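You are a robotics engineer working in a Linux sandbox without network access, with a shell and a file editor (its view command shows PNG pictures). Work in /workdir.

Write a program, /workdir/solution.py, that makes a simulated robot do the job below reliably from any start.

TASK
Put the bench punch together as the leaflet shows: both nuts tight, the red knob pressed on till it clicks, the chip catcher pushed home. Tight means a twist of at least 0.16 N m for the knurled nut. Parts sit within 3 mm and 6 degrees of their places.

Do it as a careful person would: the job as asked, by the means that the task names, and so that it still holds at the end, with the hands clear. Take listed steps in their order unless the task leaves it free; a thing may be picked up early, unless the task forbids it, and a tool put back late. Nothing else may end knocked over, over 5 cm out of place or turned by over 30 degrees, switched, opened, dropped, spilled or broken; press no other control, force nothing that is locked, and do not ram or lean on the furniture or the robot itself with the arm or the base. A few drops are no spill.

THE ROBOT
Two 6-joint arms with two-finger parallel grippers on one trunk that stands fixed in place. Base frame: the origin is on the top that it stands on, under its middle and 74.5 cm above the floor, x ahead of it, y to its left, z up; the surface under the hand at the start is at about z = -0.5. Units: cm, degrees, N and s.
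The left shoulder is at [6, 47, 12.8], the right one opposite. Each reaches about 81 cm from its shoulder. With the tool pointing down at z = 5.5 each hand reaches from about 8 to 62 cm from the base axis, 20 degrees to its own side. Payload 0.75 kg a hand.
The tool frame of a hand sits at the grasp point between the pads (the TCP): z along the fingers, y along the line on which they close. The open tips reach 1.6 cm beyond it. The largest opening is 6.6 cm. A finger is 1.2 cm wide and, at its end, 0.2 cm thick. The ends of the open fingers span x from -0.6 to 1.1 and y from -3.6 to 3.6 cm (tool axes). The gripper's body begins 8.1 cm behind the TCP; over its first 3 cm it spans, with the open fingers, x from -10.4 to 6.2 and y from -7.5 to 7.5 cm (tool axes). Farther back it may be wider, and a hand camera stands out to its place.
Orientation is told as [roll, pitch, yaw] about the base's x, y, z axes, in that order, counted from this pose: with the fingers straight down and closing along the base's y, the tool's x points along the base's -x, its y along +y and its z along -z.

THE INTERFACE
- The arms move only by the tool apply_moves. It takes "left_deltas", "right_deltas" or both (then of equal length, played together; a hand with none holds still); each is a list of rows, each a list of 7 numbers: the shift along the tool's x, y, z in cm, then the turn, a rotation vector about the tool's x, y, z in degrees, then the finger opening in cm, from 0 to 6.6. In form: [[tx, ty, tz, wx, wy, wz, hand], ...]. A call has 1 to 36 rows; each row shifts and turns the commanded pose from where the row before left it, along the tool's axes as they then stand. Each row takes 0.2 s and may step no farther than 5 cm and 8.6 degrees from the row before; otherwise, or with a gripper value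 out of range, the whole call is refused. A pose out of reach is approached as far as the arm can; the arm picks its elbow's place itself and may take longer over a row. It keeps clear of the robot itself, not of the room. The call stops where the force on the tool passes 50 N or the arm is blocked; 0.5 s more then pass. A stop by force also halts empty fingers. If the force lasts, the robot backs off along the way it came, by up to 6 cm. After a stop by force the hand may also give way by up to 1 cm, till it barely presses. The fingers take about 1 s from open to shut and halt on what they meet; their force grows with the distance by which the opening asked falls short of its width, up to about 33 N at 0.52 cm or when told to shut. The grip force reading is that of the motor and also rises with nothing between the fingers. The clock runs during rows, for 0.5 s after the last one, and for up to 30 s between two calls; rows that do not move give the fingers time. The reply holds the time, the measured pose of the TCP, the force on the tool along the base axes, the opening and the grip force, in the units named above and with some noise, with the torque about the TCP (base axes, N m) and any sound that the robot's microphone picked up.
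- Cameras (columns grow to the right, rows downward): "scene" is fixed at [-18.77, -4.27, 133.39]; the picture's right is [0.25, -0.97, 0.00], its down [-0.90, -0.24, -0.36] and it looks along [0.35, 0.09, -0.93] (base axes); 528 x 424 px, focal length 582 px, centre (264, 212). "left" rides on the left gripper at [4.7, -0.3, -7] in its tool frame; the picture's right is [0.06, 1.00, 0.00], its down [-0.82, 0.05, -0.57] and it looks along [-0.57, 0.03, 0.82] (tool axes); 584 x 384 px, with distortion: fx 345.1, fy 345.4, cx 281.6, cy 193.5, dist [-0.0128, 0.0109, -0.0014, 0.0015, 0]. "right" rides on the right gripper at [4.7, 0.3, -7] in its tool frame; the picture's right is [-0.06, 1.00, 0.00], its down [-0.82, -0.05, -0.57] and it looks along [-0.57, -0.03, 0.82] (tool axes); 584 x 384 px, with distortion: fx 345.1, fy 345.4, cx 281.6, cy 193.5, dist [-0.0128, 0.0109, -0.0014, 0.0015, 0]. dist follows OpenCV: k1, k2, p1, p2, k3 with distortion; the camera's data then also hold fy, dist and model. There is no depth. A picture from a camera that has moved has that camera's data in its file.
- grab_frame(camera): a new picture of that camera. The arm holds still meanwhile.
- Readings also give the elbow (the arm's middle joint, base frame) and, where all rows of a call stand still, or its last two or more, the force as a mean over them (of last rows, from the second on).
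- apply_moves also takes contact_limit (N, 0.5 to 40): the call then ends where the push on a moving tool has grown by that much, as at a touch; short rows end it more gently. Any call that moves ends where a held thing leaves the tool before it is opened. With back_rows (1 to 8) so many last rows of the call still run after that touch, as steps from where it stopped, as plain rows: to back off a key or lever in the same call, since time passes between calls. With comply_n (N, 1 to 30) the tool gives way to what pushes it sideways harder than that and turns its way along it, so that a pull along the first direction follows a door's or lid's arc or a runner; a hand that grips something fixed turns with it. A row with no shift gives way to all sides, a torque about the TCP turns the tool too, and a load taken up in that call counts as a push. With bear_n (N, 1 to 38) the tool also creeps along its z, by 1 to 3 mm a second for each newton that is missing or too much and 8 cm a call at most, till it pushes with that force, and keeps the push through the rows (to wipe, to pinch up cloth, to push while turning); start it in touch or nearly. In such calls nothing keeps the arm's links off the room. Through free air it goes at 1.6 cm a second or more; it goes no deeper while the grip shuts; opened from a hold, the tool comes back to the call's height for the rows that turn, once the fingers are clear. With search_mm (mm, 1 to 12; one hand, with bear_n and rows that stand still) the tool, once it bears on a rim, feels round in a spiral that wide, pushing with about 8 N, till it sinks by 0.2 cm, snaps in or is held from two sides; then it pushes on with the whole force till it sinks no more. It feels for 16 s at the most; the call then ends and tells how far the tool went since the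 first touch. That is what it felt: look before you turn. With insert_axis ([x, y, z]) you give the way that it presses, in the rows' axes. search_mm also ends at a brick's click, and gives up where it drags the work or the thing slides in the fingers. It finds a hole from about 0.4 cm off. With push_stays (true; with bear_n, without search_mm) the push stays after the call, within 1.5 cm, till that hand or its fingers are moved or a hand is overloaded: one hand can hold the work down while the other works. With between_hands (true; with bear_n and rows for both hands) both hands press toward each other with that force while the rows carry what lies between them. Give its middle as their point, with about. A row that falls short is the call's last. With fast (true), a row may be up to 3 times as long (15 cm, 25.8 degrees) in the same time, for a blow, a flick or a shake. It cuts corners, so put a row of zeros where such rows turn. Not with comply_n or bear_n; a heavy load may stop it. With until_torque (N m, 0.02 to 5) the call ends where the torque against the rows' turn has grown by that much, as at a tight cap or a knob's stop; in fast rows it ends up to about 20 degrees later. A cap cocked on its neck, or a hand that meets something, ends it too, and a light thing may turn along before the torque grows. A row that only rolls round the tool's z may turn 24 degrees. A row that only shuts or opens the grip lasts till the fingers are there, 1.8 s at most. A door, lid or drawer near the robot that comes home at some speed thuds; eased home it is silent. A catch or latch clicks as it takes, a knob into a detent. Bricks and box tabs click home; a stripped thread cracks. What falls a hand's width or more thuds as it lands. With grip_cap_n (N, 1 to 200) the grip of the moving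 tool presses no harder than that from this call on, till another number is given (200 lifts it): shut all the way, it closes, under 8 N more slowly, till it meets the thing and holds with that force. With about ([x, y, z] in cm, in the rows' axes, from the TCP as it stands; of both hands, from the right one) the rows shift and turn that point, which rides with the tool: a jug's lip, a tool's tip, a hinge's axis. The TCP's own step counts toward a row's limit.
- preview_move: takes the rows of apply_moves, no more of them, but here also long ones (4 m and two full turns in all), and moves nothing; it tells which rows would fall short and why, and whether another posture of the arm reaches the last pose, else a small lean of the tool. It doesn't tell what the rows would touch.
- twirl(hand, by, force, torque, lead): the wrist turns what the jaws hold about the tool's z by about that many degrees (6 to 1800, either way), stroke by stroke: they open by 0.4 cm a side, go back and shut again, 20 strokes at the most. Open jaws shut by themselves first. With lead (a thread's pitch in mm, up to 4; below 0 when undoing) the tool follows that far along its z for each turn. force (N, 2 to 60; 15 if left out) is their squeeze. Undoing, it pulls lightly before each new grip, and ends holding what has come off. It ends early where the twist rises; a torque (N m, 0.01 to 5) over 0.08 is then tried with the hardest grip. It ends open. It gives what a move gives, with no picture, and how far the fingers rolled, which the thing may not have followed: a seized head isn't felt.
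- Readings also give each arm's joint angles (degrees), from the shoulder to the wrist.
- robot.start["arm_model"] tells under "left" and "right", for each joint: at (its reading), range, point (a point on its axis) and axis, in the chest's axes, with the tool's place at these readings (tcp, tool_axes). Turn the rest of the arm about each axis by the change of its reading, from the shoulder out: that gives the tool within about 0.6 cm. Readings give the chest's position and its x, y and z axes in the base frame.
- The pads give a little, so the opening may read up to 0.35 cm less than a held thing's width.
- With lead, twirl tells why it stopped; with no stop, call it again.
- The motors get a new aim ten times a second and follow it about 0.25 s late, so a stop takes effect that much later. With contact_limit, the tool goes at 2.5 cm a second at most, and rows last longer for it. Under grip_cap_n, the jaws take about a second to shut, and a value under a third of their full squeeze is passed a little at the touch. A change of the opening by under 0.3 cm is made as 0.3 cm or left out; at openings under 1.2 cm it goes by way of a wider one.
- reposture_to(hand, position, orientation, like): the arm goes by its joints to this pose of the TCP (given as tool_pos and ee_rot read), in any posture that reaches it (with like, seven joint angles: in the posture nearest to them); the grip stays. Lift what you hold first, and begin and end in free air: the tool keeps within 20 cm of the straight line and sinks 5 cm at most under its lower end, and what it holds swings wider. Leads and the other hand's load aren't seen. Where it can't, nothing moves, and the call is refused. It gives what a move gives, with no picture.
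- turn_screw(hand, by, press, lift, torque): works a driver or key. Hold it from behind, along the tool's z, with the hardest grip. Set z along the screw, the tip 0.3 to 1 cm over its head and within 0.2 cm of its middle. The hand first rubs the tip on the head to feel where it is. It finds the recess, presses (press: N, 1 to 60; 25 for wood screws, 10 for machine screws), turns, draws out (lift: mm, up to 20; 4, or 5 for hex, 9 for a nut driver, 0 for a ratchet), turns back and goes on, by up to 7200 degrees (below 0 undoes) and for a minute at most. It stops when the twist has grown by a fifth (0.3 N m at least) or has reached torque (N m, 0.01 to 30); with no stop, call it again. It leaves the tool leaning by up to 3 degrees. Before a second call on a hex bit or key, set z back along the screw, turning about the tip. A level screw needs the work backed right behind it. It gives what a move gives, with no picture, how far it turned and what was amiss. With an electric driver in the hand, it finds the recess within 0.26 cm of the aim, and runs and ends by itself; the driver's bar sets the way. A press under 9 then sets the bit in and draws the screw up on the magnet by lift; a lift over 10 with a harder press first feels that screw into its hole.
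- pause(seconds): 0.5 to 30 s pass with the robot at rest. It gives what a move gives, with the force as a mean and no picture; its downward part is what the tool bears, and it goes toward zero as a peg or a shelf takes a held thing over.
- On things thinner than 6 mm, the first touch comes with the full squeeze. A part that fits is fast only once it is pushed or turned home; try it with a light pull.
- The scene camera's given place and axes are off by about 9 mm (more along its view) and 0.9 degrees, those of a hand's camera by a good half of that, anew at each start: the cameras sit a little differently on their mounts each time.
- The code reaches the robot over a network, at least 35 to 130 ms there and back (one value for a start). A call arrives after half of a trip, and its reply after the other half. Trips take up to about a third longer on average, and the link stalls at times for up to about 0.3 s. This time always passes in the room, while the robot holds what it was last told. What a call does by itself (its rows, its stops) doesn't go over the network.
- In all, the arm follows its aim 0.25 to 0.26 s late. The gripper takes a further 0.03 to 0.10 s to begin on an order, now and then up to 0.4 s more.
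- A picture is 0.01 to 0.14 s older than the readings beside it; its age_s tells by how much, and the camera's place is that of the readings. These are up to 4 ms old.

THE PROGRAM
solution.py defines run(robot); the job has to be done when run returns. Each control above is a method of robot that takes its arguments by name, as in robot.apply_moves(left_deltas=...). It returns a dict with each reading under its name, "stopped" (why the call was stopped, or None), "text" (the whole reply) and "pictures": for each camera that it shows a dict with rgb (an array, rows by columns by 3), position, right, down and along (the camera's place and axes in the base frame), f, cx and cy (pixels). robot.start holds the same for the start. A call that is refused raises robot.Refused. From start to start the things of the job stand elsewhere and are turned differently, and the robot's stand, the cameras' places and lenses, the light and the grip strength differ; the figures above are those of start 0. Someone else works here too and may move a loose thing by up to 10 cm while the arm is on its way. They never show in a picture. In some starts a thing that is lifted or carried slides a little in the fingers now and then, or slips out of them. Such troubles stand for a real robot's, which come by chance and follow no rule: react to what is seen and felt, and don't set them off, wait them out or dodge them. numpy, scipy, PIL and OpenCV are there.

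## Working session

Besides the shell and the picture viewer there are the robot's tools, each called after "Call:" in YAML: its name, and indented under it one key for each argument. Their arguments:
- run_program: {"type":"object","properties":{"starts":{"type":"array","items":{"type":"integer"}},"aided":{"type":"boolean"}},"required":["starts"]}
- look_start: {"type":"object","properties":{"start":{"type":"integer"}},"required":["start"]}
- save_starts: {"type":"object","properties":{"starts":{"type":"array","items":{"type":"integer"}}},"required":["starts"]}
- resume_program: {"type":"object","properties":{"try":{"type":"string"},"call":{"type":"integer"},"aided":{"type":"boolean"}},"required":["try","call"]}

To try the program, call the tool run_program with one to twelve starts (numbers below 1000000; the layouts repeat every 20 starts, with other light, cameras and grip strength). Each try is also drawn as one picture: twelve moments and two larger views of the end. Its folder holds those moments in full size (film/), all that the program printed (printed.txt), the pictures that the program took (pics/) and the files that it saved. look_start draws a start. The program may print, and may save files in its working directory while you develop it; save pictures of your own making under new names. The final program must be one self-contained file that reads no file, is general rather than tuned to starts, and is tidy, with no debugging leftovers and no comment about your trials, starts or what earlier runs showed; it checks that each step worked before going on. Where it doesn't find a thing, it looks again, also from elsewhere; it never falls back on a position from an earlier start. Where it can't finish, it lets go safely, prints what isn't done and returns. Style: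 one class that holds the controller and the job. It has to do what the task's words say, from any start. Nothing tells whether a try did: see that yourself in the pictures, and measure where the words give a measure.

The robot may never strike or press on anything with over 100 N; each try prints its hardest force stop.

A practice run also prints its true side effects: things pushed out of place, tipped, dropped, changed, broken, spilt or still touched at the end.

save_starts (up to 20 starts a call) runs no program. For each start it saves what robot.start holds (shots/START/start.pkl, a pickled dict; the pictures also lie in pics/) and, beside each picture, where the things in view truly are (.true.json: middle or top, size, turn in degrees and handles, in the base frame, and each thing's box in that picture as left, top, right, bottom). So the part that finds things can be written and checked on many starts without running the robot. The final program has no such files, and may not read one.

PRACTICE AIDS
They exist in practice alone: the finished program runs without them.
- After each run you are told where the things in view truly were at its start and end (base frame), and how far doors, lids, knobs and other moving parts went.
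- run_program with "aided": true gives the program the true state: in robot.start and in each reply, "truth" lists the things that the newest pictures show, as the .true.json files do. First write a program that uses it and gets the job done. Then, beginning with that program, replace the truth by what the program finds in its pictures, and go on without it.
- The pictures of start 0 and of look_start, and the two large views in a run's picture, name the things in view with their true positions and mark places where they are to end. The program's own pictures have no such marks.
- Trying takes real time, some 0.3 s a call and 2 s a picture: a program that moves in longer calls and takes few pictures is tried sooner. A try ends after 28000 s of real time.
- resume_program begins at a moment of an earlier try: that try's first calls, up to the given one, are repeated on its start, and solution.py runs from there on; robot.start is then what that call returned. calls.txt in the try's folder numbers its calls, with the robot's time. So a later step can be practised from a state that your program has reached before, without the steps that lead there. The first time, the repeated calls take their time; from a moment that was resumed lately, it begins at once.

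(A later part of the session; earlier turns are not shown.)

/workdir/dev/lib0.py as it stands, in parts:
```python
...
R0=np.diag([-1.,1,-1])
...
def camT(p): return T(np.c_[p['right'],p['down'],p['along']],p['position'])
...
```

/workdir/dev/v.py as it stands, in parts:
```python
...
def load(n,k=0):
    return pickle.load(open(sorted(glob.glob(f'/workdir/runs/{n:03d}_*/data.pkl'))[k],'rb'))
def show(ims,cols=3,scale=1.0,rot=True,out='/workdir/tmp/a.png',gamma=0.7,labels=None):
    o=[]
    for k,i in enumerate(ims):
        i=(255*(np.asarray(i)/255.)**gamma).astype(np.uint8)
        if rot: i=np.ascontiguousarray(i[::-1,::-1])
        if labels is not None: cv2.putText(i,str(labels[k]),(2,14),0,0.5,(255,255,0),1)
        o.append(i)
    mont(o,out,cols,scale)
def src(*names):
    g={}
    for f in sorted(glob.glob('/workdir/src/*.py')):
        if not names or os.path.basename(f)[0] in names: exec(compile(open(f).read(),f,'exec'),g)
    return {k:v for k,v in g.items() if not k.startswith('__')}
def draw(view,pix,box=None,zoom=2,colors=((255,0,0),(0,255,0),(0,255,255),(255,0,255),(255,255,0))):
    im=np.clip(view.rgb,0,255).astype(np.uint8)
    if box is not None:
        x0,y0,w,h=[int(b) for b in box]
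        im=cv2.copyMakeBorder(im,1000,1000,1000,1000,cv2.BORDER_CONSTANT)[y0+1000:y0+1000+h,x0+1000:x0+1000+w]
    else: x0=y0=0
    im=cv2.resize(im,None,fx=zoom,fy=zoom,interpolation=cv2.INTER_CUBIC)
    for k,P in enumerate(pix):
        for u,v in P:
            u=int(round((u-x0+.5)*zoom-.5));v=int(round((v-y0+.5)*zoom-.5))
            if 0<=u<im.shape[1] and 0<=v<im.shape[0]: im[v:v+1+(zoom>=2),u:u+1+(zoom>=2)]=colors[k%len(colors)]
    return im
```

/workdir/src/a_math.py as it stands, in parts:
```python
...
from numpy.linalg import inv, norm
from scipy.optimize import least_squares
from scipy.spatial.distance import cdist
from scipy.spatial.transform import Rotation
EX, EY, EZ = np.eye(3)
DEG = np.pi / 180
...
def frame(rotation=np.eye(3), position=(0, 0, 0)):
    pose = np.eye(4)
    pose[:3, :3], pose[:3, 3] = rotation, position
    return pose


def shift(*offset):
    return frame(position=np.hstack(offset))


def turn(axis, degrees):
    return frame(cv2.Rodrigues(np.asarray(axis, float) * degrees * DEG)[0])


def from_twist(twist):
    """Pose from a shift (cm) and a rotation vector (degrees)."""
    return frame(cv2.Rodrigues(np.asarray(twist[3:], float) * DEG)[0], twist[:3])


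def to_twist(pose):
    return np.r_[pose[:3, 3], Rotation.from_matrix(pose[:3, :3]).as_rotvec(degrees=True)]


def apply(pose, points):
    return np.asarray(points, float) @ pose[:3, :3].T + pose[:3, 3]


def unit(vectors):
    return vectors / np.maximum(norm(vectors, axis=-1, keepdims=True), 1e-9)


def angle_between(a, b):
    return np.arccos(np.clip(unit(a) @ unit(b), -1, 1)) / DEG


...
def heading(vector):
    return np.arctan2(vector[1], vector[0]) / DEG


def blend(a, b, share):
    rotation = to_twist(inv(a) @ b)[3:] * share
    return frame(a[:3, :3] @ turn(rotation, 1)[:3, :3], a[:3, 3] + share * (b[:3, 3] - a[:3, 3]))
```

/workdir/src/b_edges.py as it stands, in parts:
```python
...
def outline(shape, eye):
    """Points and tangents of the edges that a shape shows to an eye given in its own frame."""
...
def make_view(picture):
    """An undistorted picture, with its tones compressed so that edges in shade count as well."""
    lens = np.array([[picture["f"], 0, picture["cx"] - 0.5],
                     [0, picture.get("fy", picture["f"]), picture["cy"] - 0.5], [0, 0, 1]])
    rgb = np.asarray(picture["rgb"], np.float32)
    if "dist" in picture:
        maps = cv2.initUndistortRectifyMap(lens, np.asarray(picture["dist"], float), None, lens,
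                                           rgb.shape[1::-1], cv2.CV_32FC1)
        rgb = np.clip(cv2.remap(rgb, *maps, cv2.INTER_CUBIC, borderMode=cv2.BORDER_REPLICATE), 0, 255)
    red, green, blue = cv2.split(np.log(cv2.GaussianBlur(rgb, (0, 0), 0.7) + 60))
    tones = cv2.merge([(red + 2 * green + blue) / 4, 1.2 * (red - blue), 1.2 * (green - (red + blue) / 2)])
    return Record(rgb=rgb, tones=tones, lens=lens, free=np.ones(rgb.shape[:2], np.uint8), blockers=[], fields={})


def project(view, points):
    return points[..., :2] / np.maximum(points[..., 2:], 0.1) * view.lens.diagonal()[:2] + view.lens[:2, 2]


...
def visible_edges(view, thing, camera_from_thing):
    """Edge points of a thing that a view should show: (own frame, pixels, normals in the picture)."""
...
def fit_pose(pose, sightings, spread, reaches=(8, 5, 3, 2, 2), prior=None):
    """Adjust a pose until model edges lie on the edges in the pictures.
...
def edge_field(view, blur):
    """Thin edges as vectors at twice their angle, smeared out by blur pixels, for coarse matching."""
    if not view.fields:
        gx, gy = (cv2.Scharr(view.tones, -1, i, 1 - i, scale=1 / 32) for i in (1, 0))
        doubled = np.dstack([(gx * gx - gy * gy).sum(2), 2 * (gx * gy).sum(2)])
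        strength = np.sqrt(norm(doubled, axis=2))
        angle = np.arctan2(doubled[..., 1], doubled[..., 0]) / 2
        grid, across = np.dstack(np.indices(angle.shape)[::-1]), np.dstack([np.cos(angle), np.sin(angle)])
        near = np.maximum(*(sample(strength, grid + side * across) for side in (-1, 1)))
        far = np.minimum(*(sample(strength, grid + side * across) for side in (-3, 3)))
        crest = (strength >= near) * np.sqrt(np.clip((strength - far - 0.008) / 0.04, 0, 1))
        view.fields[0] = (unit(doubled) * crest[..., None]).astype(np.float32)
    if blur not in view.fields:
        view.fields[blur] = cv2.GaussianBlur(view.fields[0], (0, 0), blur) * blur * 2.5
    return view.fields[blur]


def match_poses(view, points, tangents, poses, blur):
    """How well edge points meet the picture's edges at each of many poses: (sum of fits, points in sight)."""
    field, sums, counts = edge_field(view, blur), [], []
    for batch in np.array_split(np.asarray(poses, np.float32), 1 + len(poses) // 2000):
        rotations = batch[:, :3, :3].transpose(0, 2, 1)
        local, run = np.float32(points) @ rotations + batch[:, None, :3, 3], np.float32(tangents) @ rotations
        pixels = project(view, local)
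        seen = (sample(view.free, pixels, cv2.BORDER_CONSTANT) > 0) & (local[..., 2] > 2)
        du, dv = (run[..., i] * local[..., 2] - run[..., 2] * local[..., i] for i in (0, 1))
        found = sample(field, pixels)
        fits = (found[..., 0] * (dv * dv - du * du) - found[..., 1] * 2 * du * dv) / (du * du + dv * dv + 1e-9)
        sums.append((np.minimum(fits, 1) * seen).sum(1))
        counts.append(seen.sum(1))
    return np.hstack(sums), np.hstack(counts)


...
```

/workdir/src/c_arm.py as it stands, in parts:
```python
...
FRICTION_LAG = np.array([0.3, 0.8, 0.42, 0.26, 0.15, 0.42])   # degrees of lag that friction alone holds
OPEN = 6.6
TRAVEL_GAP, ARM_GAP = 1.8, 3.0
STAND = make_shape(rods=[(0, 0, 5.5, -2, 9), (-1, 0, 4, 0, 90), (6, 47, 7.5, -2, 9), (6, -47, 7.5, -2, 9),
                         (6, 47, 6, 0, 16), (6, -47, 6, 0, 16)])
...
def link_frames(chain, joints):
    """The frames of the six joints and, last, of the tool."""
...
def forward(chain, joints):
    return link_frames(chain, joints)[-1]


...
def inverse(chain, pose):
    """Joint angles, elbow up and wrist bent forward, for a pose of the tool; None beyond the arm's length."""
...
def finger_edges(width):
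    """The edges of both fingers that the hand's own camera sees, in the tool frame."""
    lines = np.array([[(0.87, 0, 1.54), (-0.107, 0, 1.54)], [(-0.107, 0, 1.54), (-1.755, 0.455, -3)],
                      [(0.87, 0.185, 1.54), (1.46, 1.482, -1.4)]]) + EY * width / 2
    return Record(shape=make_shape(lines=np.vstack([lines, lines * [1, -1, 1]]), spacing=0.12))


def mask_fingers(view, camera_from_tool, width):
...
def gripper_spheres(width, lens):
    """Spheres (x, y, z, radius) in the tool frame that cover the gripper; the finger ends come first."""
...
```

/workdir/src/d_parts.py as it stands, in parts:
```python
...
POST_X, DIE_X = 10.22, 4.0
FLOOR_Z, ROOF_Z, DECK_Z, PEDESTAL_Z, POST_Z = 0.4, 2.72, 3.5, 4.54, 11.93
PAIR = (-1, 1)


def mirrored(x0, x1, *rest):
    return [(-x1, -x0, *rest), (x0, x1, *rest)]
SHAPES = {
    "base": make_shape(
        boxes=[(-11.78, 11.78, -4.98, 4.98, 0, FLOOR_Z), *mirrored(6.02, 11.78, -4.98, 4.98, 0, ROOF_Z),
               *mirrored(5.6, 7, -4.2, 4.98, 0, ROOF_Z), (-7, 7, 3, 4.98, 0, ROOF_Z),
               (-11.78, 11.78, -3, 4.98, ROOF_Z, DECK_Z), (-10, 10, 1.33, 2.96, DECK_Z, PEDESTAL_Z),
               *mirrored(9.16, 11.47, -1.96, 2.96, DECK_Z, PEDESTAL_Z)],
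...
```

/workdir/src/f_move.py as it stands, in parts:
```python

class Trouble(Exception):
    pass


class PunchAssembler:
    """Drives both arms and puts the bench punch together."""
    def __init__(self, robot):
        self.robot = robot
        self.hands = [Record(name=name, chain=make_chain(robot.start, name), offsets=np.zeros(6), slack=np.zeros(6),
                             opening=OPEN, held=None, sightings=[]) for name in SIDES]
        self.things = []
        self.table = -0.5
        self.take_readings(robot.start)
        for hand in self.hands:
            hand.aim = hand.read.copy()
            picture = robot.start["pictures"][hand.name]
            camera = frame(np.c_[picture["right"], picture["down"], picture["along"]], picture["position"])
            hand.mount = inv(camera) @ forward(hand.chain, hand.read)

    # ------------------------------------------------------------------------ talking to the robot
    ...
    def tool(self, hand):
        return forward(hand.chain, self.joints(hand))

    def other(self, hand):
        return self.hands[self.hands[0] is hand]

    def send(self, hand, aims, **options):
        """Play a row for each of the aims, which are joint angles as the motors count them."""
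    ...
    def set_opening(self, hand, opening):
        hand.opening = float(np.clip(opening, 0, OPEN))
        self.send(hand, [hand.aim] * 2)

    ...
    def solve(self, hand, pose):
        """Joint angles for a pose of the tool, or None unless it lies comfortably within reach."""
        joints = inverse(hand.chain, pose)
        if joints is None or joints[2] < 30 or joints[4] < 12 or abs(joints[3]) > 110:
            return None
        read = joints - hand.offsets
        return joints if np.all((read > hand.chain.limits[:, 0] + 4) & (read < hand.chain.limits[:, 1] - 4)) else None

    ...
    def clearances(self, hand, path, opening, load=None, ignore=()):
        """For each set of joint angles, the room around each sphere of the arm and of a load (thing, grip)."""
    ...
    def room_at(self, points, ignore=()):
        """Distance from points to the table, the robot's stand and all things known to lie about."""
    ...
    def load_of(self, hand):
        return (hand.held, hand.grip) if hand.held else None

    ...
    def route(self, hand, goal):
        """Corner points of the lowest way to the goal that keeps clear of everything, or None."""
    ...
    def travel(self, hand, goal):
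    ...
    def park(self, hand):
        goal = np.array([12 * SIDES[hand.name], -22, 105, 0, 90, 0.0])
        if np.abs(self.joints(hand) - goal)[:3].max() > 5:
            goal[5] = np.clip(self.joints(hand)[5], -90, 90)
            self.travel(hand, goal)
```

```bash
cd /workdir && python3 - <<'EOF'
import re
p='src/a_math.py';s=open(p).read()
s=s.replace("from scipy.optimize import least_squares\n","")
s=s.replace('''def apply(pose, points):''','''def adjoint(pose):
    """The matrix that takes a twist along a pose's own axes to the frame in which the pose is given."""
    rotation = pose[:3, :3]
    return np.block([[rotation, np.cross(pose[:3, 3], rotation.T).T * DEG], [np.zeros((3, 3)), rotation]])


def apply(pose, points):''')
open(p,'w').write(s)
p='src/b_edges.py';s=open(p).read()
s=s[:s.index('def match_poses')]+'''def match_shifts(view, points, tangents, offsets, blur):
    """How well edge points (camera frame) meet the picture's edges at each offset: (sum of fits, points in sight)."""
    field, sums, counts = edge_field(view, blur), [], []
    (fx, _, cx), (_, fy, cy), _ = view.lens.tolist()
    points, (tx, ty, tz) = np.float32(points), np.float32(tangents).T
    for batch in np.array_split(np.float32(offsets), 1 + len(offsets) // 500):
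        x, y, z = (batch[:, i, None] + points[:, i] for i in range(3))
        x, y = x / np.maximum(z, 0.01), y / np.maximum(z, 0.01)
        columns, rows, du, dv = x * fx + cx, y * fy + cy, tx - tz * x, ty - tz * y
        found = cv2.remap(field, columns, rows, cv2.INTER_NEAREST)
        fits = (found[..., 0] * (dv * dv - du * du) - found[..., 1] * 2 * du * dv) / (du * du + dv * dv + 1e-9)
        sums.append(np.minimum(fits / 100, 1).sum(1))
        counts.append(found[..., 2].sum(1))
    return np.hstack(sums), np.hstack(counts)


def lattice(xs, ys, zs=(0,)):
    return np.stack(np.meshgrid(xs, ys, zs, indexing="ij"), -1).reshape(-1, 3).astype(float)


def span(limit, step):
    return np.arange(-round(limit / step), round(limit / step) + 1) * step
'''
s=s.replace('''        view.fields[0] = (unit(doubled) * crest[..., None]).astype(np.float32)
    if blur not in view.fields:
        view.fields[blur] = cv2.GaussianBlur(view.fields[0], (0, 0), blur) * blur * 2.5
''','''        view.fields[0] = np.int8(100 * unit(doubled) * (crest * view.free)[..., None])
    if blur not in view.fields:
        smeared = cv2.GaussianBlur(np.float32(view.fields[0]), (0, 0), blur) * blur * 2.5
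        view.fields[blur] = np.int16(np.dstack([smeared * view.free[..., None], view.free]))
''')
s=s.replace("return Record(rgb=rgb, tones=tones, lens=lens, free=np.ones(rgb.shape[:2], np.uint8), blockers=[], fields={})",
"return Record(rgb=np.uint8(rgb), tones=tones, lens=lens, free=np.ones(rgb.shape[:2], np.uint8),\n                  blockers=[], fields={})")
s=s.replace('''def project(view, points):''','''def camera_pose(picture):
    axes = np.c_[picture["right"], picture["down"], picture["along"]]
    return frame(Rotation.from_matrix(axes).as_matrix(), picture["position"])


def project(view, points):''')
open(p,'w').write(s)
p='src/f_move.py';s=open(p).read()
s=s.replace('''class Trouble(Exception):
    pass


''','').replace('Trouble','RuntimeError')
s=s.replace('''opening=OPEN, held=None, sightings=[]) for''','''opening=OPEN, held=None) for''')
s=s.replace('''        self.things = []
''','''        self.things = [Record(kind=kind, shape=shape, pose=None, seat=None)
                       for kind, shape in SHAPES.items() for _ in range(1 + (kind in SMALL))]
        self.base = self.all_of("base")[0]
        self.sightings = []
''')
s=s.replace('''            picture = robot.start["pictures"][hand.name]
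            camera = frame(np.c_[picture["right"], picture["down"], picture["along"]], picture["position"])
            hand.mount = inv(camera) @ forward(hand.chain, hand.read)
''','''            hand.told_mount = inv(camera_pose(robot.start["pictures"][hand.name])) @ forward(hand.chain, hand.read)
            hand.mount = hand.finger_mount = hand.told_mount

    def all_of(self, *kinds):
        return [thing for thing in self.things if thing.kind in kinds]
''')
open(p,'w').write(s)
p='src/d_parts.py';s=open(p).read()
s=s.replace("PAIR = (-1, 1)\n",'''PAIR = (-1, 1)
SMALL = ("bush", "spring", "pin", "nut")
FIXTURES = ("base", "parts board", "bar board")
''')
open(p,'w').write(s)
EOF
cat > src/g_see.py <<'EOF'

    # ------------------------------------------------------------------------ looking

    def look(self, hand):
        picture = self.robot.grab_frame(camera=hand.name)["pictures"][hand.name]
        keep(self, hand, picture)  #dbg
        view = make_view(picture)
        view.hand, view.read = hand, inverse(hand.chain, camera_pose(picture) @ hand.told_mount)
        view.load = self.load_of(hand)
        if view.read is None:
            view.read = hand.read
        mask_fingers(view, hand.finger_mount, hand.width)
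        return view

    def camera(self, view):
        """The pose of the bench in a view's camera frame."""
        return view.hand.mount @ inv(forward(view.hand.chain, view.read + view.hand.offsets))

    def stance(self, hand, point, lean, roll, spin):
        """An orientation of the tool at a point: leaning away from the shoulder and sideways, spun about itself."""
        return turn(EZ, heading(point - hand.chain.shoulder)) @ turn(EX, roll) @ turn(EY, 180 - lean) @ turn(EZ, spin)

    def effort(self, hand, joints):
        return np.abs(joints - self.joints(hand)).max() / 100

    def look_at(self, hand, point, distance, cost, ignore=()):
        """Take a picture of a point from the free place with the least cost(line of sight, tool pose), if any."""
        options, lens = [], inv(hand.mount)
        for angles in itertools.product((-10, 5, 20, 35, 50), (-20, 0, 20), range(-160, 161, 20)):
            pose = self.stance(hand, point, *angles)
            pose = shift(point - apply(pose @ lens, EZ * distance)) @ pose
            joints = self.solve(hand, pose)
            if joints is not None:
                options.append((cost((pose @ lens)[:3, 2], pose) + self.effort(hand, joints), joints, pose @ lens))
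        for _, joints, eye in sorted(options, key=lambda option: option[0]):
            sight_line = point + np.outer(np.arange(2.5, distance, 0.5), -eye[:3, 2])
            if (self.room_at(sight_line, ignore).min() > 0.3
                    and self.clearances(hand, [joints], hand.width, self.load_of(hand)).min() > TRAVEL_GAP + 0.5
                    and self.route(hand, joints) is not None):
                self.travel(hand, joints)
                return [self.look(hand)]
        return []

    def fit(self, thing, views, pose, spread, reaches=(8, 5, 3, 2, 2)):
        sightings = []
        for view in views:
            camera = self.camera(view)
            view.blockers = [(other, inv(camera @ other.pose)) for other in self.things if other.pose is not None]
            if view.load:
                view.blockers.append((view.load[0], inv(view.hand.mount @ view.load[1])))
            sightings.append((view, thing, camera, np.eye(4)))
        return fit_pose(pose, sightings, spread, reaches)

    def match(self, shape, views, poses, offsets, blur, detail=70):
        """Try each pose at all offsets; returns (score, pose at its best offset) with the best first."""
        cameras, ranking = [self.camera(view) for view in views], []
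        for pose in poses:
            sums, counts = 0, 0
            for view, camera in zip(views, cameras):
                placed = camera @ pose
                points, tangents = outline(shape, inv(placed)[:3, 3])
                chosen = np.linspace(0, len(points) - 1, detail).astype(int)
                fits, seen = match_shifts(view, apply(placed, points[chosen]), tangents[chosen] @ placed[:3, :3].T,
                                          offsets @ camera[:3, :3].T, blur)
                sums, counts = sums + fits, counts + seen
            scores = sums / (counts + 0.5 * detail)
            ranking.append((scores.max(), shift(offsets[scores.argmax()]) @ pose))
        return sorted(ranking, key=lambda entry: -entry[0])

    # ------------------------------------------------------------------------ calibration

    def calibrate_mount(self, hand):
        """Find where the camera really sits from the fingers in its picture."""
        fingers, view = finger_edges(hand.width), make_view(self.robot.start["pictures"][hand.name])
        told, offsets = hand.told_mount, lattice(span(1.6, 0.08), span(1.6, 0.08), span(2.4, 0.2))
        fits, _ = match_shifts(view, apply(told, fingers.shape.points[::3]),
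                               fingers.shape.tangents[::3] @ told[:3, :3].T, offsets, 2.5)
        hand.mount = hand.finger_mount = fit_pose(shift(offsets[fits.argmax()]) @ told,
                                                  [(view, fingers, np.eye(4), np.eye(4))], [0.4] * 3 + [0.3] * 3).pose

    def sight(self, thing, view, guesses, reaches=(10, 6, 4, 3, 2, 2)):
        """Note where one picture shows a fixture, as a clue to the errors of the joints' readings."""
        self.sightings = [old for old in self.sightings if old.view is not view or old.thing is not thing]
        found = max((self.fit(thing, [view], guess, [1.5] * 3 + [4] * 3, reaches) for guess in guesses),
                    key=lambda fit: fit.count * fit.share)
        log("sight", thing.kind, view.hand.name, found.share, found.count)  #dbg
        if found.share > 0.45 and found.count > 70:
            noise = found.covariance + np.diag([0.05] * 3 + [0.15] * 3) ** 2
            self.sightings.append(Record(thing=thing, view=view, seen=self.camera(view) @ found.pose,
                                         whiten=inv(np.linalg.cholesky(noise))))
            if thing.pose is None:
                thing.pose = shift(found.pose[:2, 3], self.table) @ turn(EZ, heading(found.pose[:3, 0]))

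    def adjust(self):
        """Solve for the joint offsets, camera mounts, table height and fixture poses that explain all sightings."""
        fixtures = self.all_of(*FIXTURES)
        spread = np.r_[np.tile([2.0] * 6 + [0.05] * 3 + [0.3] * 3, 2), 1.0, [100.0] * 3 * len(fixtures)]
        for tolerance in (100, 30, 10, 4, 4, 4):
            strayed = np.hstack([np.r_[hand.offsets, to_twist(inv(hand.finger_mount) @ hand.mount)] for hand in self.hands]
                                + [self.table + 0.5, np.zeros(3 * len(fixtures))])
            slopes, gaps = [np.diag(1 / spread)], [-strayed / spread]
            for sighting in self.sightings:
                hand, pose = sighting.view.hand, sighting.thing.pose
                *frames, tool = link_frames(hand.chain, sighting.view.read + hand.offsets)
                slope, arm, place = np.zeros((6, len(spread))), 12 * (hand is self.hands[1]), 25 + 3 * FIXTURES.index(sighting.thing.kind)
                for joint, (link, axis) in enumerate(zip(frames, JOINT_AXES)):
                    slope[:, arm + joint] = -adjoint(inv(pose) @ link)[:, 3 + axis]
                slope[:, arm + 6:arm + 12] = adjoint(inv(pose) @ tool)
                slope[[2, 0, 1, 5], [24, place, place + 1, place + 2]] = 1
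                gap = sighting.whiten @ to_twist(inv(hand.mount @ inv(tool) @ pose) @ sighting.seen)
                sighting.error = norm(gap)
                weight = (1 + (sighting.error / tolerance) ** 2) ** -0.5
                slopes.append(weight * sighting.whiten @ slope)
                gaps.append(weight * gap)
            step = np.linalg.lstsq(np.vstack(slopes), np.hstack(gaps), rcond=None)[0]
            for hand, change in zip(self.hands, step[:24].reshape(2, 12)):
                hand.offsets, hand.mount = hand.offsets + change[:6], hand.mount @ from_twist(change[6:])
            self.table += step[24]
            for thing, (x, y, yaw) in zip(fixtures, step[25:].reshape(-1, 3)):
                if thing.pose is not None:
                    thing.pose = thing.pose @ from_twist([x, y, step[24], 0, 0, yaw])

    def calibrate_arm(self, hand):
        """Look at the base from many sides and learn from it how far the joints are from their readings."""
        base, middle, views = self.base, np.array([28, 0, self.table]), []
        for distance, *angles in ((38, 25, 0, 150), (29, 20, 20, 100), (30, 5, 0, 40), (34, 5, -20, -20),
                                  (26, 25, 20, -80), (24, 40, -15, -150)):
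            point = middle if base.pose is None else apply(base.pose, EZ * DECK_Z)
            wish = self.stance(hand, point, *np.multiply(angles, (1, -SIDES[hand.name], -SIDES[hand.name])))
            for view in self.look_at(hand, point, distance, lambda _, pose: 9 * norm((pose - wish)[:3, :3]), [base]):
                if base.pose is None:
                    poses, reach = [shift(middle) @ turn(EZ, yaw) for yaw in range(0, 360, 5)], 16
                else:
                    poses, reach = [base.pose @ turn(EZ, yaw) for yaw in span(12, 4)], 6
                ranking = self.match(base.shape, [view], poses, lattice(span(reach, 0.5), span(reach, 0.5)), 3, 200)
                self.sight(base, view, [pose for _, pose in ranking[:reach // 2]])
                self.adjust()
                views.append(view)
        if base.pose is None:
            raise RuntimeError("the base was not found")
        for view in views:
            self.sight(base, view, [base.pose], (5, 3, 2, 2))
        self.adjust()
        log("calibrated", hand.name, hand.offsets, self.table, np.array([s.error for s in self.sightings]))  #dbg
        return views
EOF
cat > dev/dbg.py <<'EOF'
import os,pickle,time,numpy as np,cv2
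cv2.setNumThreads(1)
_S={'A':None,'n':0}
def fmt(a):
    if isinstance(a,(float,np.floating)): return '%.2f'%a
    if isinstance(a,np.ndarray): return '['+' '.join('%.2f'%x for x in a.ravel())+']'
    return str(a)
def log(*a):
    A=_S['A'];t=A.reply['time'] if A else 0
    line='%4d %5.0f %4.0f '%(_S['n'],t,time.process_time())+' '.join(fmt(x) for x in a)
    if _S.get('echo'): print(line)
    else: open('log.txt','a').write(line+'\n')
def state(A):
    ix=lambda t:None if t is None else [o is t for o in A.things].index(True)
    return dict(table=A.table,things=[{k:v for k,v in vars(t).items() if k not in('shape','views')} for t in A.things],
        hands=[{**{k:v for k,v in vars(h).items() if k not in('held',)},'held':ix(h.held)} for h in A.hands])
def restore(A,s):
    A.table=s['table']
    for t,d in zip(A.things,s['things']): vars(t).update(d)
    for h,d in zip(A.hands,s['hands']):
        vars(h).update(d);h.held=None if d['held'] is None else A.things[d['held']]
def keep(A,hand,picture): pass
class Spy:
    """records every call with the controller's state before it"""
    def __init__(s,robot):
        s.r=robot;s.start=robot.start;s.Refused=robot.Refused;s.truth={}
        s.f=open('calls.pkl','wb');pickle.dump(dict(n=0,name='start',reply=robot.start),s.f);s.last=robot.start.get('truth')
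    def __getattr__(s,name):
        def call(**kw):
            st=pickle.dumps(state(_S['A'])) if _S['A'] else None
            r=getattr(s.r,name)(**kw);_S['n']+=1
            if r.get('truth'): s.last=r['truth']
            q=dict(r);q['pictures']={c:{k:v for k,v in p.items() if k!='rgb'} for c,p in (r.get('pictures') or {}).items()}
            pickle.dump(dict(n=_S['n'],name=name,kw=kw,reply=q,state=st),s.f);s.f.flush()
            extra=[l for l in r['text'].split('\n') if l.strip() and not l.startswith(('left_','right_','chest','time'))]
            if name!='grab_frame' and (extra or r['stopped']): log('  >>',name,r['stopped'],' / '.join(extra)[:400])
            return r
        return call
def calls(d):
    o=[]
    with open(d+'/calls.pkl','rb') as f:
        while True:
            try:o.append(pickle.load(f))
            except Exception:return o
KIND={'bench punch base':'base','chip catcher':'catcher','guide block':'guide','press bar':'bar','die bush':'bush','punch spring':'spring','cutter pin':'pin','knurled nut':'nut','palm knob':'knob','punch parts board':'parts board','punch bar board':'bar board','punch leaflet':'leaflet'}
EOF
cd dev && python3 -c "
from v import *
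import dbg,time
G=src();G.update(log=dbg.log,keep=dbg.keep)
" ; sed -i 's/    g={}$/    import dbg;g=dict(log=dbg.log,keep=dbg.keep)/' v.py; cat ../runs/003_start0/calls.txt | head -8; ls ../runs/003_start0/pics | sed -n 7,10p
```

```text
1 2.8 s apply_moves
2 6.0 s apply_moves
3 6.0 s grab_frame
4 7.4 s apply_moves
5 7.5 s grab_frame
6 8.9 s apply_moves
7 9.0 s grab_frame
8 10.4 s apply_moves
004_left.json
004_left.png
006_left.json
006_left.pngTraceback (most recent call last):
  File "<string>", line 4, in <module>
    G=src();G.update(log=dbg.log,keep=dbg.keep)
  File "/workdir/dev/v.py", line 19, in src
    if not names or os.path.basename(f)[0] in names: exec(compile(open(f).read(),f,'exec'),g)
                                                          ~~~~~~~^^^^^^^^^^^^^^^^^^^^^^^^^
  File "/workdir/src/g_see.py", line 4
    def look(self, hand):
IndentationError: unexpected indent
```

```bash
cd /workdir && sed -i '/keep(self, hand, picture)/d' src/g_see.py && cat > build.py <<'EOF'
"""build.py            -> final solution.py (no debug lines)
   build.py dev [exp]  -> solution.py with logging, run() taken from dev/<exp>.py"""
import sys,glob
def text(dev):
    s=''.join(open(f).read() for f in sorted(glob.glob('/workdir/src/*.py')))
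    if dev: return "import os,sys;os.environ['OPENBLAS_NUM_THREADS']='1';sys.path.insert(0,'/workdir/dev');import dbg;from dbg import log;"+s
    return ''.join(l for l in s.splitlines(True) if not l.rstrip().endswith('#dbg'))
if __name__=='__main__':
    dev=len(sys.argv)>1
    s=text(dev)
    if dev: s+='\n\n'+open('/workdir/dev/%s.py'%(sys.argv[2] if len(sys.argv)>2 else 'x_full')).read()
    compile(s,'solution.py','exec');open('/workdir/solution.py','w').write(s);print(len(s.splitlines()),'lines')
EOF
python3 - <<'EOF'
p='/workdir/dev/v.py';s=open(p).read()
a=s.index('def src(');b=s.index('def draw(')
s=s[:a]+'''def src():
    import build
    t=build.text(True);open('/workdir/tmp/built.py','w').write(t);g={}
    exec(compile(t,'/workdir/tmp/built.py','exec'),g)
    return {k:v for k,v in g.items() if not k.startswith('__')}
'''+s[b:]
open(p,'w').write(s)
p='/workdir/src/d_parts.py';s=open(p).read()
s+='''
# Where the pads hold each part, how wide it is there, and the turns about its own z at which they can.
ANY_TURN = range(0, 360, 15)
HOLDS = {
    "bush": ((0, 0, 1.32), 2.18, ANY_TURN),
    "guide": ((0, 0, 0.55), 3.58, (0, 180)),
    "spring": ((0, 0, 1.3), 1.64, ANY_TURN),
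    "pin": ((0, 0, 4.1), 1.69, ANY_TURN),
    "bar": ((0, 0, 0.45), 3.98, (0, 180)),
    "nut": ((0, 0, 0.85), 2.64, ANY_TURN),
    "knob": ((0, 0, 1.6), 4.36, ANY_TURN),
    "catcher": ((0, -3.5, 0.85), 2.36, (90, 270)),
}

# The leaflet's steps: part, its place on the base, and how far short of that place it starts to fit.
STEPS = [*(("bush", (s * DIE_X, 0, 2.7), 0.8) for s in PAIR),
         ("guide", (0, 0, PEDESTAL_Z), POST_Z - PEDESTAL_Z),
         *(("spring", (s * DIE_X, 0, 5.92), 0.45) for s in PAIR),
         *(("pin", (s * DIE_X, 0, 4.72), 1.62) for s in PAIR),
         ("bar", (0, 0, 9.42), POST_Z - 9.42),
         *(("nut", (s * POST_X, 0, 10.52), POST_Z - 10.52) for s in PAIR),
         ("knob", (0, 0, 10.52), 0.96),
         ("catcher", (0, -1.4, FLOOR_Z), 8.0)]
'''
open(p,'w').write(s)
p='/workdir/src/c_arm.py';s=open(p).read()
s=s.replace("OPEN = 6.6\n","OPEN = 6.6\nPADS = np.array([0.33, 0, 1.15])                              # where the fingertips hold a part, in the tool frame\n")
open(p,'w').write(s)
p='/workdir/src/f_move.py';s=open(p).read()
s+='''
    def glide(self, hand, pose, pace=1.0, **options):
        """Move the tool straight from where it truly is to a pose, allowing for the joints' friction."""
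        start, here, aims = self.joints(hand), self.tool(hand), []
        count = int(norm(pose[:3, 3] - here[:3, 3]) / pace) + 1
        for row in range(count):
            joints = inverse(hand.chain, blend(here, pose, (row + 1) / count))
            if joints is None:
                raise RuntimeError("out of the %s arm's reach" % hand.name)
            way = np.clip((joints - start) / 0.15, -1, 1)
            aims.append(hand.aim + joints - start + 0.85 * way ** 2 * (np.sign(way) - hand.slack) * FRICTION_LAG)
        return self.send(hand, aims, **options)

    def settle(self, hand, pose, tolerance):
        """Glide to a pose and correct till the fingertips are that near their place."""
        for _ in range(5):
            if not self.glide(hand, pose):
                return False
            log("    settle", apply(inv(pose) @ self.tool(hand), PADS) - PADS)  #dbg
            if norm(apply(pose - self.tool(hand), PADS)) < tolerance:
                return True
        return False
'''
open(p,'w').write(s)
EOF
cat > src/h_hand.py <<'EOF'

    # ------------------------------------------------------------------------ planning grips

    def grip_for(self, part, pitch, spin):
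        """The pose of a part in the tool frame when the fingers come at it pitched against its axis."""
        return shift(PADS) @ turn(EY, 180 + pitch) @ turn(EZ, spin) @ inv(shift(HOLDS[part.kind][0]))

    def hold_cost(self, hand, part, tool, away):
        """How awkward it is to hold a part with the tool at a pose and to shift it by away; infinite if impossible."""
        path = [self.solve(hand, pose) for pose in (tool, tool @ shift(0, 0, -1.5), tool @ shift(0, 0, -3),
                                                    shift(away / 2) @ tool, shift(away) @ tool)]
        if any(joints is None for joints in path):
            return np.inf
        width = HOLDS[part.kind][1]
        room = np.minimum(self.clearances(hand, path, width + LEEWAY, ignore=[part]).min(0),
                          self.clearances(hand, path[:1], width, ignore=[part])[0])
        wanted = 0.4 + 0.07 * (1.5 - gripper_spheres(width, PADS * 0 - 7)[:, 2])
        margin = min((room[:len(wanted)] / wanted).min(), room[len(wanted):].min() / 2, 1)
        if margin < 0.1:
            return np.inf
        stretch = max(0, 50 - min(joints[2] for joints in path)) / 20
        return (4 * (1 - margin) ** 2 + (angle_between(tool[:3, 2], -EZ) / 40) ** 2 + stretch ** 2
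                + 0.3 * (path[0][5] / 170) ** 2)

    def best_hold(self, hand, part, pose, grip, away):
        """The least awkward tool pose that has a part, held by a grip, at a pose or its like: (cost, tool pose)."""
        turns = HOLDS[part.kind][2] if part.kind != "catcher" else (0,)
        tools = [pose @ turn(EZ, angle) @ inv(grip) for angle in turns]
        return min([(self.hold_cost(hand, part, tool, away), tool) for tool in tools if tool[2, 2] < -0.4]
                   + [(np.inf, None)], key=lambda option: option[0])

    # ------------------------------------------------------------------------ handling

    def pick(self, hand, part, tool, grip):
        width = HOLDS[part.kind][1]
        hand.opening = width + LEEWAY
        self.travel(hand, self.solve(hand, tool @ shift(0, 0, -3)))
        self.settle(hand, tool @ shift(0, 0, -1.6), 0.25)
        self.settle(hand, tool, 0.13)
        self.set_opening(hand, 0)
        log("gripped", part.kind, hand.width, width, self.reply[hand.name + "_finger_force"])  #dbg
        hand.held, hand.grip, part.pose = part, grip, None
        self.glide(hand, shift(0, 0, 3) @ self.tool(hand))
        self.check_grip(hand, self.look(hand))

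    def check_grip(self, hand, view):
        """See how the part sits between the fingers."""
        part = hand.held
        view.blockers = []
        guess = inv(shift(PADS)) @ hand.grip
        found = fit_pose(shift(PADS), [(view, part, hand.mount, guess)], [0.2, 0.05, 0.2, 1.5, 5, 1.0], (12, 8, 5, 3, 2, 2))
        log("in hand", part.kind, found.share, found.count, to_twist(inv(shift(PADS)) @ found.pose))  #dbg
        hand.grip = found.pose @ guess

    def gauge(self, hand):
        """Look at the held part and the base together; returns the base's pose as this arm finds it here."""
        view = self.look(hand)
        self.check_grip(hand, view)
        found = self.fit(self.base, [view], self.base.pose, [0.1] * 3 + [0.3] * 3, (6, 4, 2, 2))
        log("gauge", found.share, found.count, to_twist(inv(self.base.pose) @ found.pose))  #dbg
        return found.pose

    def let_go(self, hand):
        part, hand.held = hand.held, None
        part.pose = self.tool(hand) @ hand.grip
        self.set_opening(hand, HOLDS[part.kind][1] + LEEWAY)
        self.glide(hand, self.tool(hand) @ shift(0, 0, -3))
EOF
sed -i 's/^TRAVEL_GAP, ARM_GAP = 1.8, 3.0/LEEWAY = 1.1                                                  # how much wider than a part the fingers open\nTRAVEL_GAP, ARM_GAP = 1.8, 3.0/' src/c_arm.py
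cat > dev/x_aid.py <<'EOF'
import json,traceback
def from_truth(A,k):
    L=json.load(open(f'/workdir/shots/{k%20}/pics/000_scene.true.json'))['things']
    b=[t for t in L if t['name']=='bench punch base'][0]
    B=shift(b['centre'][:2],b['foot_top_z'][0])@turn(EZ,b['yaw'])
    log('base err',to_twist(inv(B)@A.base.pose))
    W=A.base.pose@inv(B);W=shift(A.base.pose[:3,3]-B[:3,3])
    for t in L:
        kind=dbg.KIND[t['name']]
        if kind=='base': continue
        th=[x for x in A.all_of(kind) if x.pose is None][0];th.tilt=t['tilt']
        th.pose=W@shift(t['centre'][:2],t['foot_top_z'][0])@turn(EZ,t['yaw'])
        if kind=='leaflet': th.pose=th.pose@shift(0,-9.65,0.2)@turn(EX,61)
def relook(A,h,part):
    c=apply(part.pose,HOLDS[part.kind][0]);h.opening=OPEN
    d=14 if part.kind in SMALL else 24
    views=A.look_at(h,c,d,lambda s,p:3*abs(s[2]+.75),[part])
    s0=inv(A.camera(views[0]))[:3,2]
    views+=A.look_at(h,c,d,lambda s,p:3*abs(s[2]+.75)+5*max(0,s@s0-.7),[part])
    r=A.match(part.shape,views,[part.pose],lattice(span(.8,.08),span(.8,.08),span(.2,.1)),2)
    f=A.fit(part,views,r[0][1],[.3]*3+[3,3,3 if part.kind not in SMALL+('knob',) else .01],(4,3,2,2))
    log('relook',part.kind,r[0][0],f.share,f.count,to_twist(inv(part.pose)@f.pose));part.pose=f.pose
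def truth(A,kind):
    return [(np.round(apply(inv(A.base.pose),t['centre']),2),t['tilt']) for t in A.robot.last if dbg.KIND[t['name']]==kind]
def fetch(A,part,place,entry):
    seat=A.base.pose@shift(place);best=(np.inf,)
    h=min(A.hands,key=lambda h:norm(h.chain.shoulder-part.pose[:3,3]))
    A.park(A.other(h));relook(A,h,part)
    for pitch in range(-45,46,15):
        g=A.grip_for(part,pitch,0)
        c1,t1=A.best_hold(h,part,part.pose,g,EZ*3)
        if c1>best[0] or t1 is None: continue
        c2,t2=A.best_hold(h,part,seat,g,EZ*(entry+1.5))
        if c1+c2<best[0]: best=(c1+c2,pitch,g,t1,t2)
    log('plan',part.kind,best[:2]);_,_,g,t1,t2=best
    A.pick(h,part,t1,g)
    return h,inv(A.base.pose)@t2@g
def mate(A,h,part,seat,entry,offs=()):
    ends=[(s*POST_X,0,0) for s in PAIR] if part.kind in('guide','bar') else [(0,0,0)]
    over=entry+(3.2 if part.kind=='pin' else 1.5)
    A.travel(h,A.solve(h,A.base.pose@seat@shift(0,0,over)@inv(h.grip)))
    base=A.gauge(h)
    def now(): return inv(base@seat)@A.tool(h)@h.grip
    def rep(t): log('   ',t,apply(now(),ends)-EZ*entry,to_twist(now())[3:],np.array(A.reply[h.name+'_wrist_force']))
    for k in range(len(offs)+12):
        o=offs[k] if k<len(offs) else (0,0)
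        goal=lambda z:base@seat@shift(o[0],o[1],entry+z)@inv(h.grip)
        log('peck',k,o)
        for z in ((2.6,1.6) if part.kind=='pin' and not k else ())+(.9,.55,.25):
            A.glide(h,goal(z));rep(z)
        if len(o)>2:
            A.send(h,[h.aim]*3,bear_n=o[2],search_mm=4);rep('search');h.aim=h.read.copy()
            A.send(h,[h.aim]*2);rep('after')
        else:
            A.glide(h,goal(-.45),.3);rep('down')
        base=A.gauge(h);rep('seen');log('truth',truth(A,part.kind))
        if k>=len(offs) and apply(now(),ends)[:,2].max()<entry-.25: break
    else: log('FAILED')
    while now()[2,3]>1.5:
        z=now()[2,3];A.glide(h,goal(z-1.4-entry),.5);rep('slide')
        if now()[2,3]>z-.3: break
    A.glide(h,goal(-entry-.1),.4);rep('home');base=A.gauge(h);rep('seen')
def run(robot):
    robot=dbg.Spy(robot);A=PunchAssembler(robot);dbg._S['A']=A;k=int(os.getcwd().split('start')[-1])
    L,R=A.hands
    try:
        for h in A.hands: A.calibrate_mount(h)
        for h in A.hands:
            A.park(A.other(h));A.calibrate_arm(h)
        from_truth(A,k)
        for n,(kind,place,entry) in enumerate(STEPS[:8]):
            part=min([t for t in A.all_of(kind) if t.seat is None],key=lambda t:t.tilt)
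            h,seat=fetch(A,part,place,entry)
            mate(A,h,part,seat,entry,[(.1,0),(0,.1),(-.2,0),(0,-.2)] if n==1 else [(.2,.1,5)] if n==0 and k==13 else ())
            A.let_go(h);part.seat=seat;A.look(h);log('PLACED',kind,truth(A,kind))
    except Exception: log(traceback.format_exc());print('EXC')
EOF
python3 build.py dev x_aid && cd dev && cat > fake.py <<'EOF'
"""kinematic stand-in robot for catching plain bugs; pictures are stale"""
from v import *
class Fake:
    Refused=ValueError
    def __init__(s,k,G):
        s.G=G;s.start=pickle.load(open(f'/workdir/shots/{k}/start.pkl','rb'));s.r=dict(s.start);s.P={h:pose(s.r,h) for h in('left','right')}
        s.M={h:np.linalg.inv(s.P[h])@camT(s.r['pictures'][h]) for h in s.P};s.t=0
    def apply_moves(s,**kw):
        for h in s.P:
            for row in kw.get(h+'_deltas',[]):
                assert np.linalg.norm(row[:3])<=5 and np.linalg.norm(row[3:6])<=8.6 and 0<=row[6]<=6.6,row
                s.P[h]=s.P[h]@s.G['from_twist'](row[:6]);s.r[h+'_width']=row[6];s.t+=.2
            c=s.G['make_chain'](s.start,h);q=s.G['inverse'](c,s.P[h])*c.signs
            s.r[h+'_tool_pos']=s.P[h][:3,3];s.r[h+'_ee_rot']=Rot.from_matrix(s.P[h][:3,:3]@R0).as_euler('xyz',degrees=True);s.r[h+'_joint angles']=np.insert(q,2,0)
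        s.t+=.5;s.r.update(time=s.t,stopped=None,text='',pictures={});return dict(s.r)
    def grab_frame(s,camera):
        p=dict(s.start['pictures'][camera]);C=s.P[camera]@s.M[camera]
        p.update(right=C[:3,0],down=C[:3,1],along=C[:3,2],position=C[:3,3],rgb=p['rgb']*0+100)
        return dict(pictures={camera:p},text='',stopped=None)
EOF
cat > t_cal.py <<'EOF'
from v import *
import dbg,time;dbg._S['echo']=1
G=src();globals().update(G)
for k in (0,1):
    D=load(5,k);A=PunchAssembler(Record(start=D['start']))
    for h in A.hands:
        A.calibrate_mount(h)
        P=[p for p in D['pics'] if p['tag']=='base' and p['cam']==h.name];it=iter(P[::len(P)//6])
        def la(hand,*a):
            p=next(it);A.robot.grab_frame=lambda camera:dict(pictures={camera:p});return [A.look(hand)]
        A.look_at=la;A.calibrate_arm(h)
    print(A.base.pose[:3,3],heading(A.base.pose[:3,0]),[t for t in D['start']['truth'] if 'base' in t['name']])
EOF
python3 t_cal.py
```

```text
960 lines
   0     0    2 sight base left 0.86 805.77
   0     0    2 sight base left 0.85 782.17
   0     0    2 sight base left 0.88 873.32
   0     0    2 sight base left 0.86 681.92
   0     0    2 sight base left 0.88 688.01
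   0     0    2 sight base left 0.80 796.77
   0     0    2 sight base left 0.86 806.47
   0     0    2 sight base left 0.79 732.97
   0     0    2 sight base left 0.88 871.85
   0     0    2 sight base left 0.85 676.65
   0     0    2 sight base left 0.87 679.48
   0     0    2 sight base left 0.80 794.83
   0     0    2 calibrated left [0.00 0.21 0.01 -0.80 -1.31 -1.37] -0.80 [1.23 8.12 0.84 1.61 1.49 0.91]
   0     0    3 sight base right 0.85 853.40
   0     0    3 sight base right 0.92 590.27
   0     0    3 sight base right 0.87 854.02
   0     0    3 sight base right 0.88 859.63
   0     0    3 sight base right 0.76 638.44
   0     0    3 sight base right 0.84 769.30
   0     0    3 sight base right 0.85 854.72
   0     0    3 sight base right 0.91 587.36
   0     0    3 sight base right 0.87 853.56
   0     0    3 sight base right 0.88 856.57
   0     0    3 sight base right 0.76 640.42
   0     0    3 sight base right 0.84 768.34
   0     0    3 calibrated right [-0.10 0.44 -0.24 -1.01 0.57 1.97] -0.97 [1.56 8.09 1.32 1.45 1.29 0.92 1.95 1.59 2.13 1.76 10.60 3.52]
[31.436  4.881 -0.966] 178.04559561138365 [{'name': 'bench punch base', 'centre': [31.2, 5.2, 5.4], 'size': [23.6, 10.0, 11.9], 'yaw': 178.0, 'tilt': 0, 'foot_top_z': [-0.5, 11.4]}]
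   0     0    5 sight base left 0.72 599.43
   0     0    5 sight base left 0.84 769.53
   0     0    5 sight base left 0.65 535.36
   0     0    5 sight base left 0.86 704.20
   0     0    5 sight base left 0.89 613.52
   0     0    5 sight base left 0.85 945.36
   0     0    5 sight base left 0.72 599.13
   0     0    5 sight base left 0.84 763.97
   0     0    5 sight base left 0.65 536.30
   0     0    5 sight base left 0.86 704.34
   0     0    5 sight base left 0.89 612.60
   0     0    5 sight base left 0.84 942.22
   0     0    5 calibrated left [-0.00 -0.15 0.01 1.89 0.56 3.26] -0.19 [1.44 1.26 18.63 1.64 1.10 1.02]
   0     0    5 sight base right 0.74 697.54
   0     0    6 sight base right 0.69 733.54
   0     0    6 sight base right 0.71 725.08
   0     0    6 sight base right 0.67 520.73
   0     0    6 sight base right 0.85 695.89
   0     0    6 sight base right 0.75 606.09
   0     0    6 sight base right 0.82 614.26
   0     0    6 sight base right 0.69 732.61
   0     0    6 sight base right 0.71 724.06
   0     0    6 sight base right 0.66 516.34
   0     0    6 sight base right 0.85 692.85
   0     0    6 sight base right 0.76 608.37
   0     0    6 calibrated right [0.66 0.40 -0.80 -0.80 -0.04 -1.14] -0.23 [1.86 0.94 18.66 2.04 0.95 1.02 2.10 7.98 1.46 2.14 3.20 3.03]
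[28.348  2.626 -0.231] -76.34711827225023 [{'name': 'bench punch base', 'centre': [28.4, 2.4, 5.8], 'size': [23.6, 10.0, 11.9], 'yaw': -77.0, 'tilt': 0, 'foot_top_z': [-0.2, 11.8]}]
```

```bash
cd /workdir/dev && cat >> t_cal.py <<'EOF'
    for s in A.sightings:
        if s.error>6:
            print(s.error,to_twist(inv(A.camera(s.view)@A.base.pose)@s.seen),to_twist(inv(s.view.hand.mount)@A.camera(s.view)@A.base.pose@inv(s.seen)@s.view.hand.mount))
            ims.append(draw(s.view,[visible_edges(s.view,A.base,c)[1] for c in (s.seen,A.camera(s.view)@A.base.pose)],box=(90,40,400,300),zoom=2))
show(ims,2,1)
EOF
sed -i 's/^for k in (0,1):/ims=[]\nfor k in (0,1):/' t_cal.py; python3 t_cal.py | grep -v sight
```

```text
   0     0    2 calibrated left [0.00 0.21 0.01 -0.80 -1.31 -1.37] -0.80 [1.23 8.12 0.84 1.61 1.49 0.91]
   0     0    3 calibrated right [-0.10 0.44 -0.24 -1.01 0.57 1.97] -0.97 [1.56 8.09 1.32 1.45 1.29 0.92 1.95 1.59 2.13 1.76 10.60 3.52]
[31.436  4.881 -0.966] 178.04559561138365 [{'name': 'bench punch base', 'centre': [31.2, 5.2, 5.4], 'size': [23.6, 10.0, 11.9], 'yaw': 178.0, 'tilt': 0, 'foot_top_z': [-0.5, 11.4]}]
8.090447620712926 [ 0.017  0.151 -0.201  1.532 -1.646 -0.789] [-0.861 -0.176 -0.803  0.236  2.274 -0.673]
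10.596112693751026 [ 0.023 -0.195 -0.081 -1.862 -1.372  0.704] [-0.669  0.159 -0.597 -0.122  2.365  0.485]
   0     0    5 calibrated left [-0.00 -0.15 0.01 1.89 0.56 3.26] -0.19 [1.44 1.26 18.63 1.64 1.10 1.02]
   0     0    6 calibrated right [0.66 0.40 -0.80 -0.80 -0.04 -1.14] -0.23 [1.86 0.94 18.66 2.04 0.95 1.02 2.10 7.98 1.46 2.14 3.20 3.03]
[28.348  2.626 -0.231] -76.34711827225023 [{'name': 'bench punch base', 'centre': [28.4, 2.4, 5.8], 'size': [23.6, 10.0, 11.9], 'yaw': -77.0, 'tilt': 0, 'foot_top_z': [-0.2, 11.8]}]
18.65845476968091 [-0.266 -0.295 -0.517 -2.928  3.548 -0.273] [-1.095 -0.714 -1.605 -0.801  4.345 -1.308]
7.981567881842189 [-0.152 -0.074 -0.276 -0.959  0.938 -0.065] [-0.219  0.227 -0.626  0.679  1.158  0.031]
```

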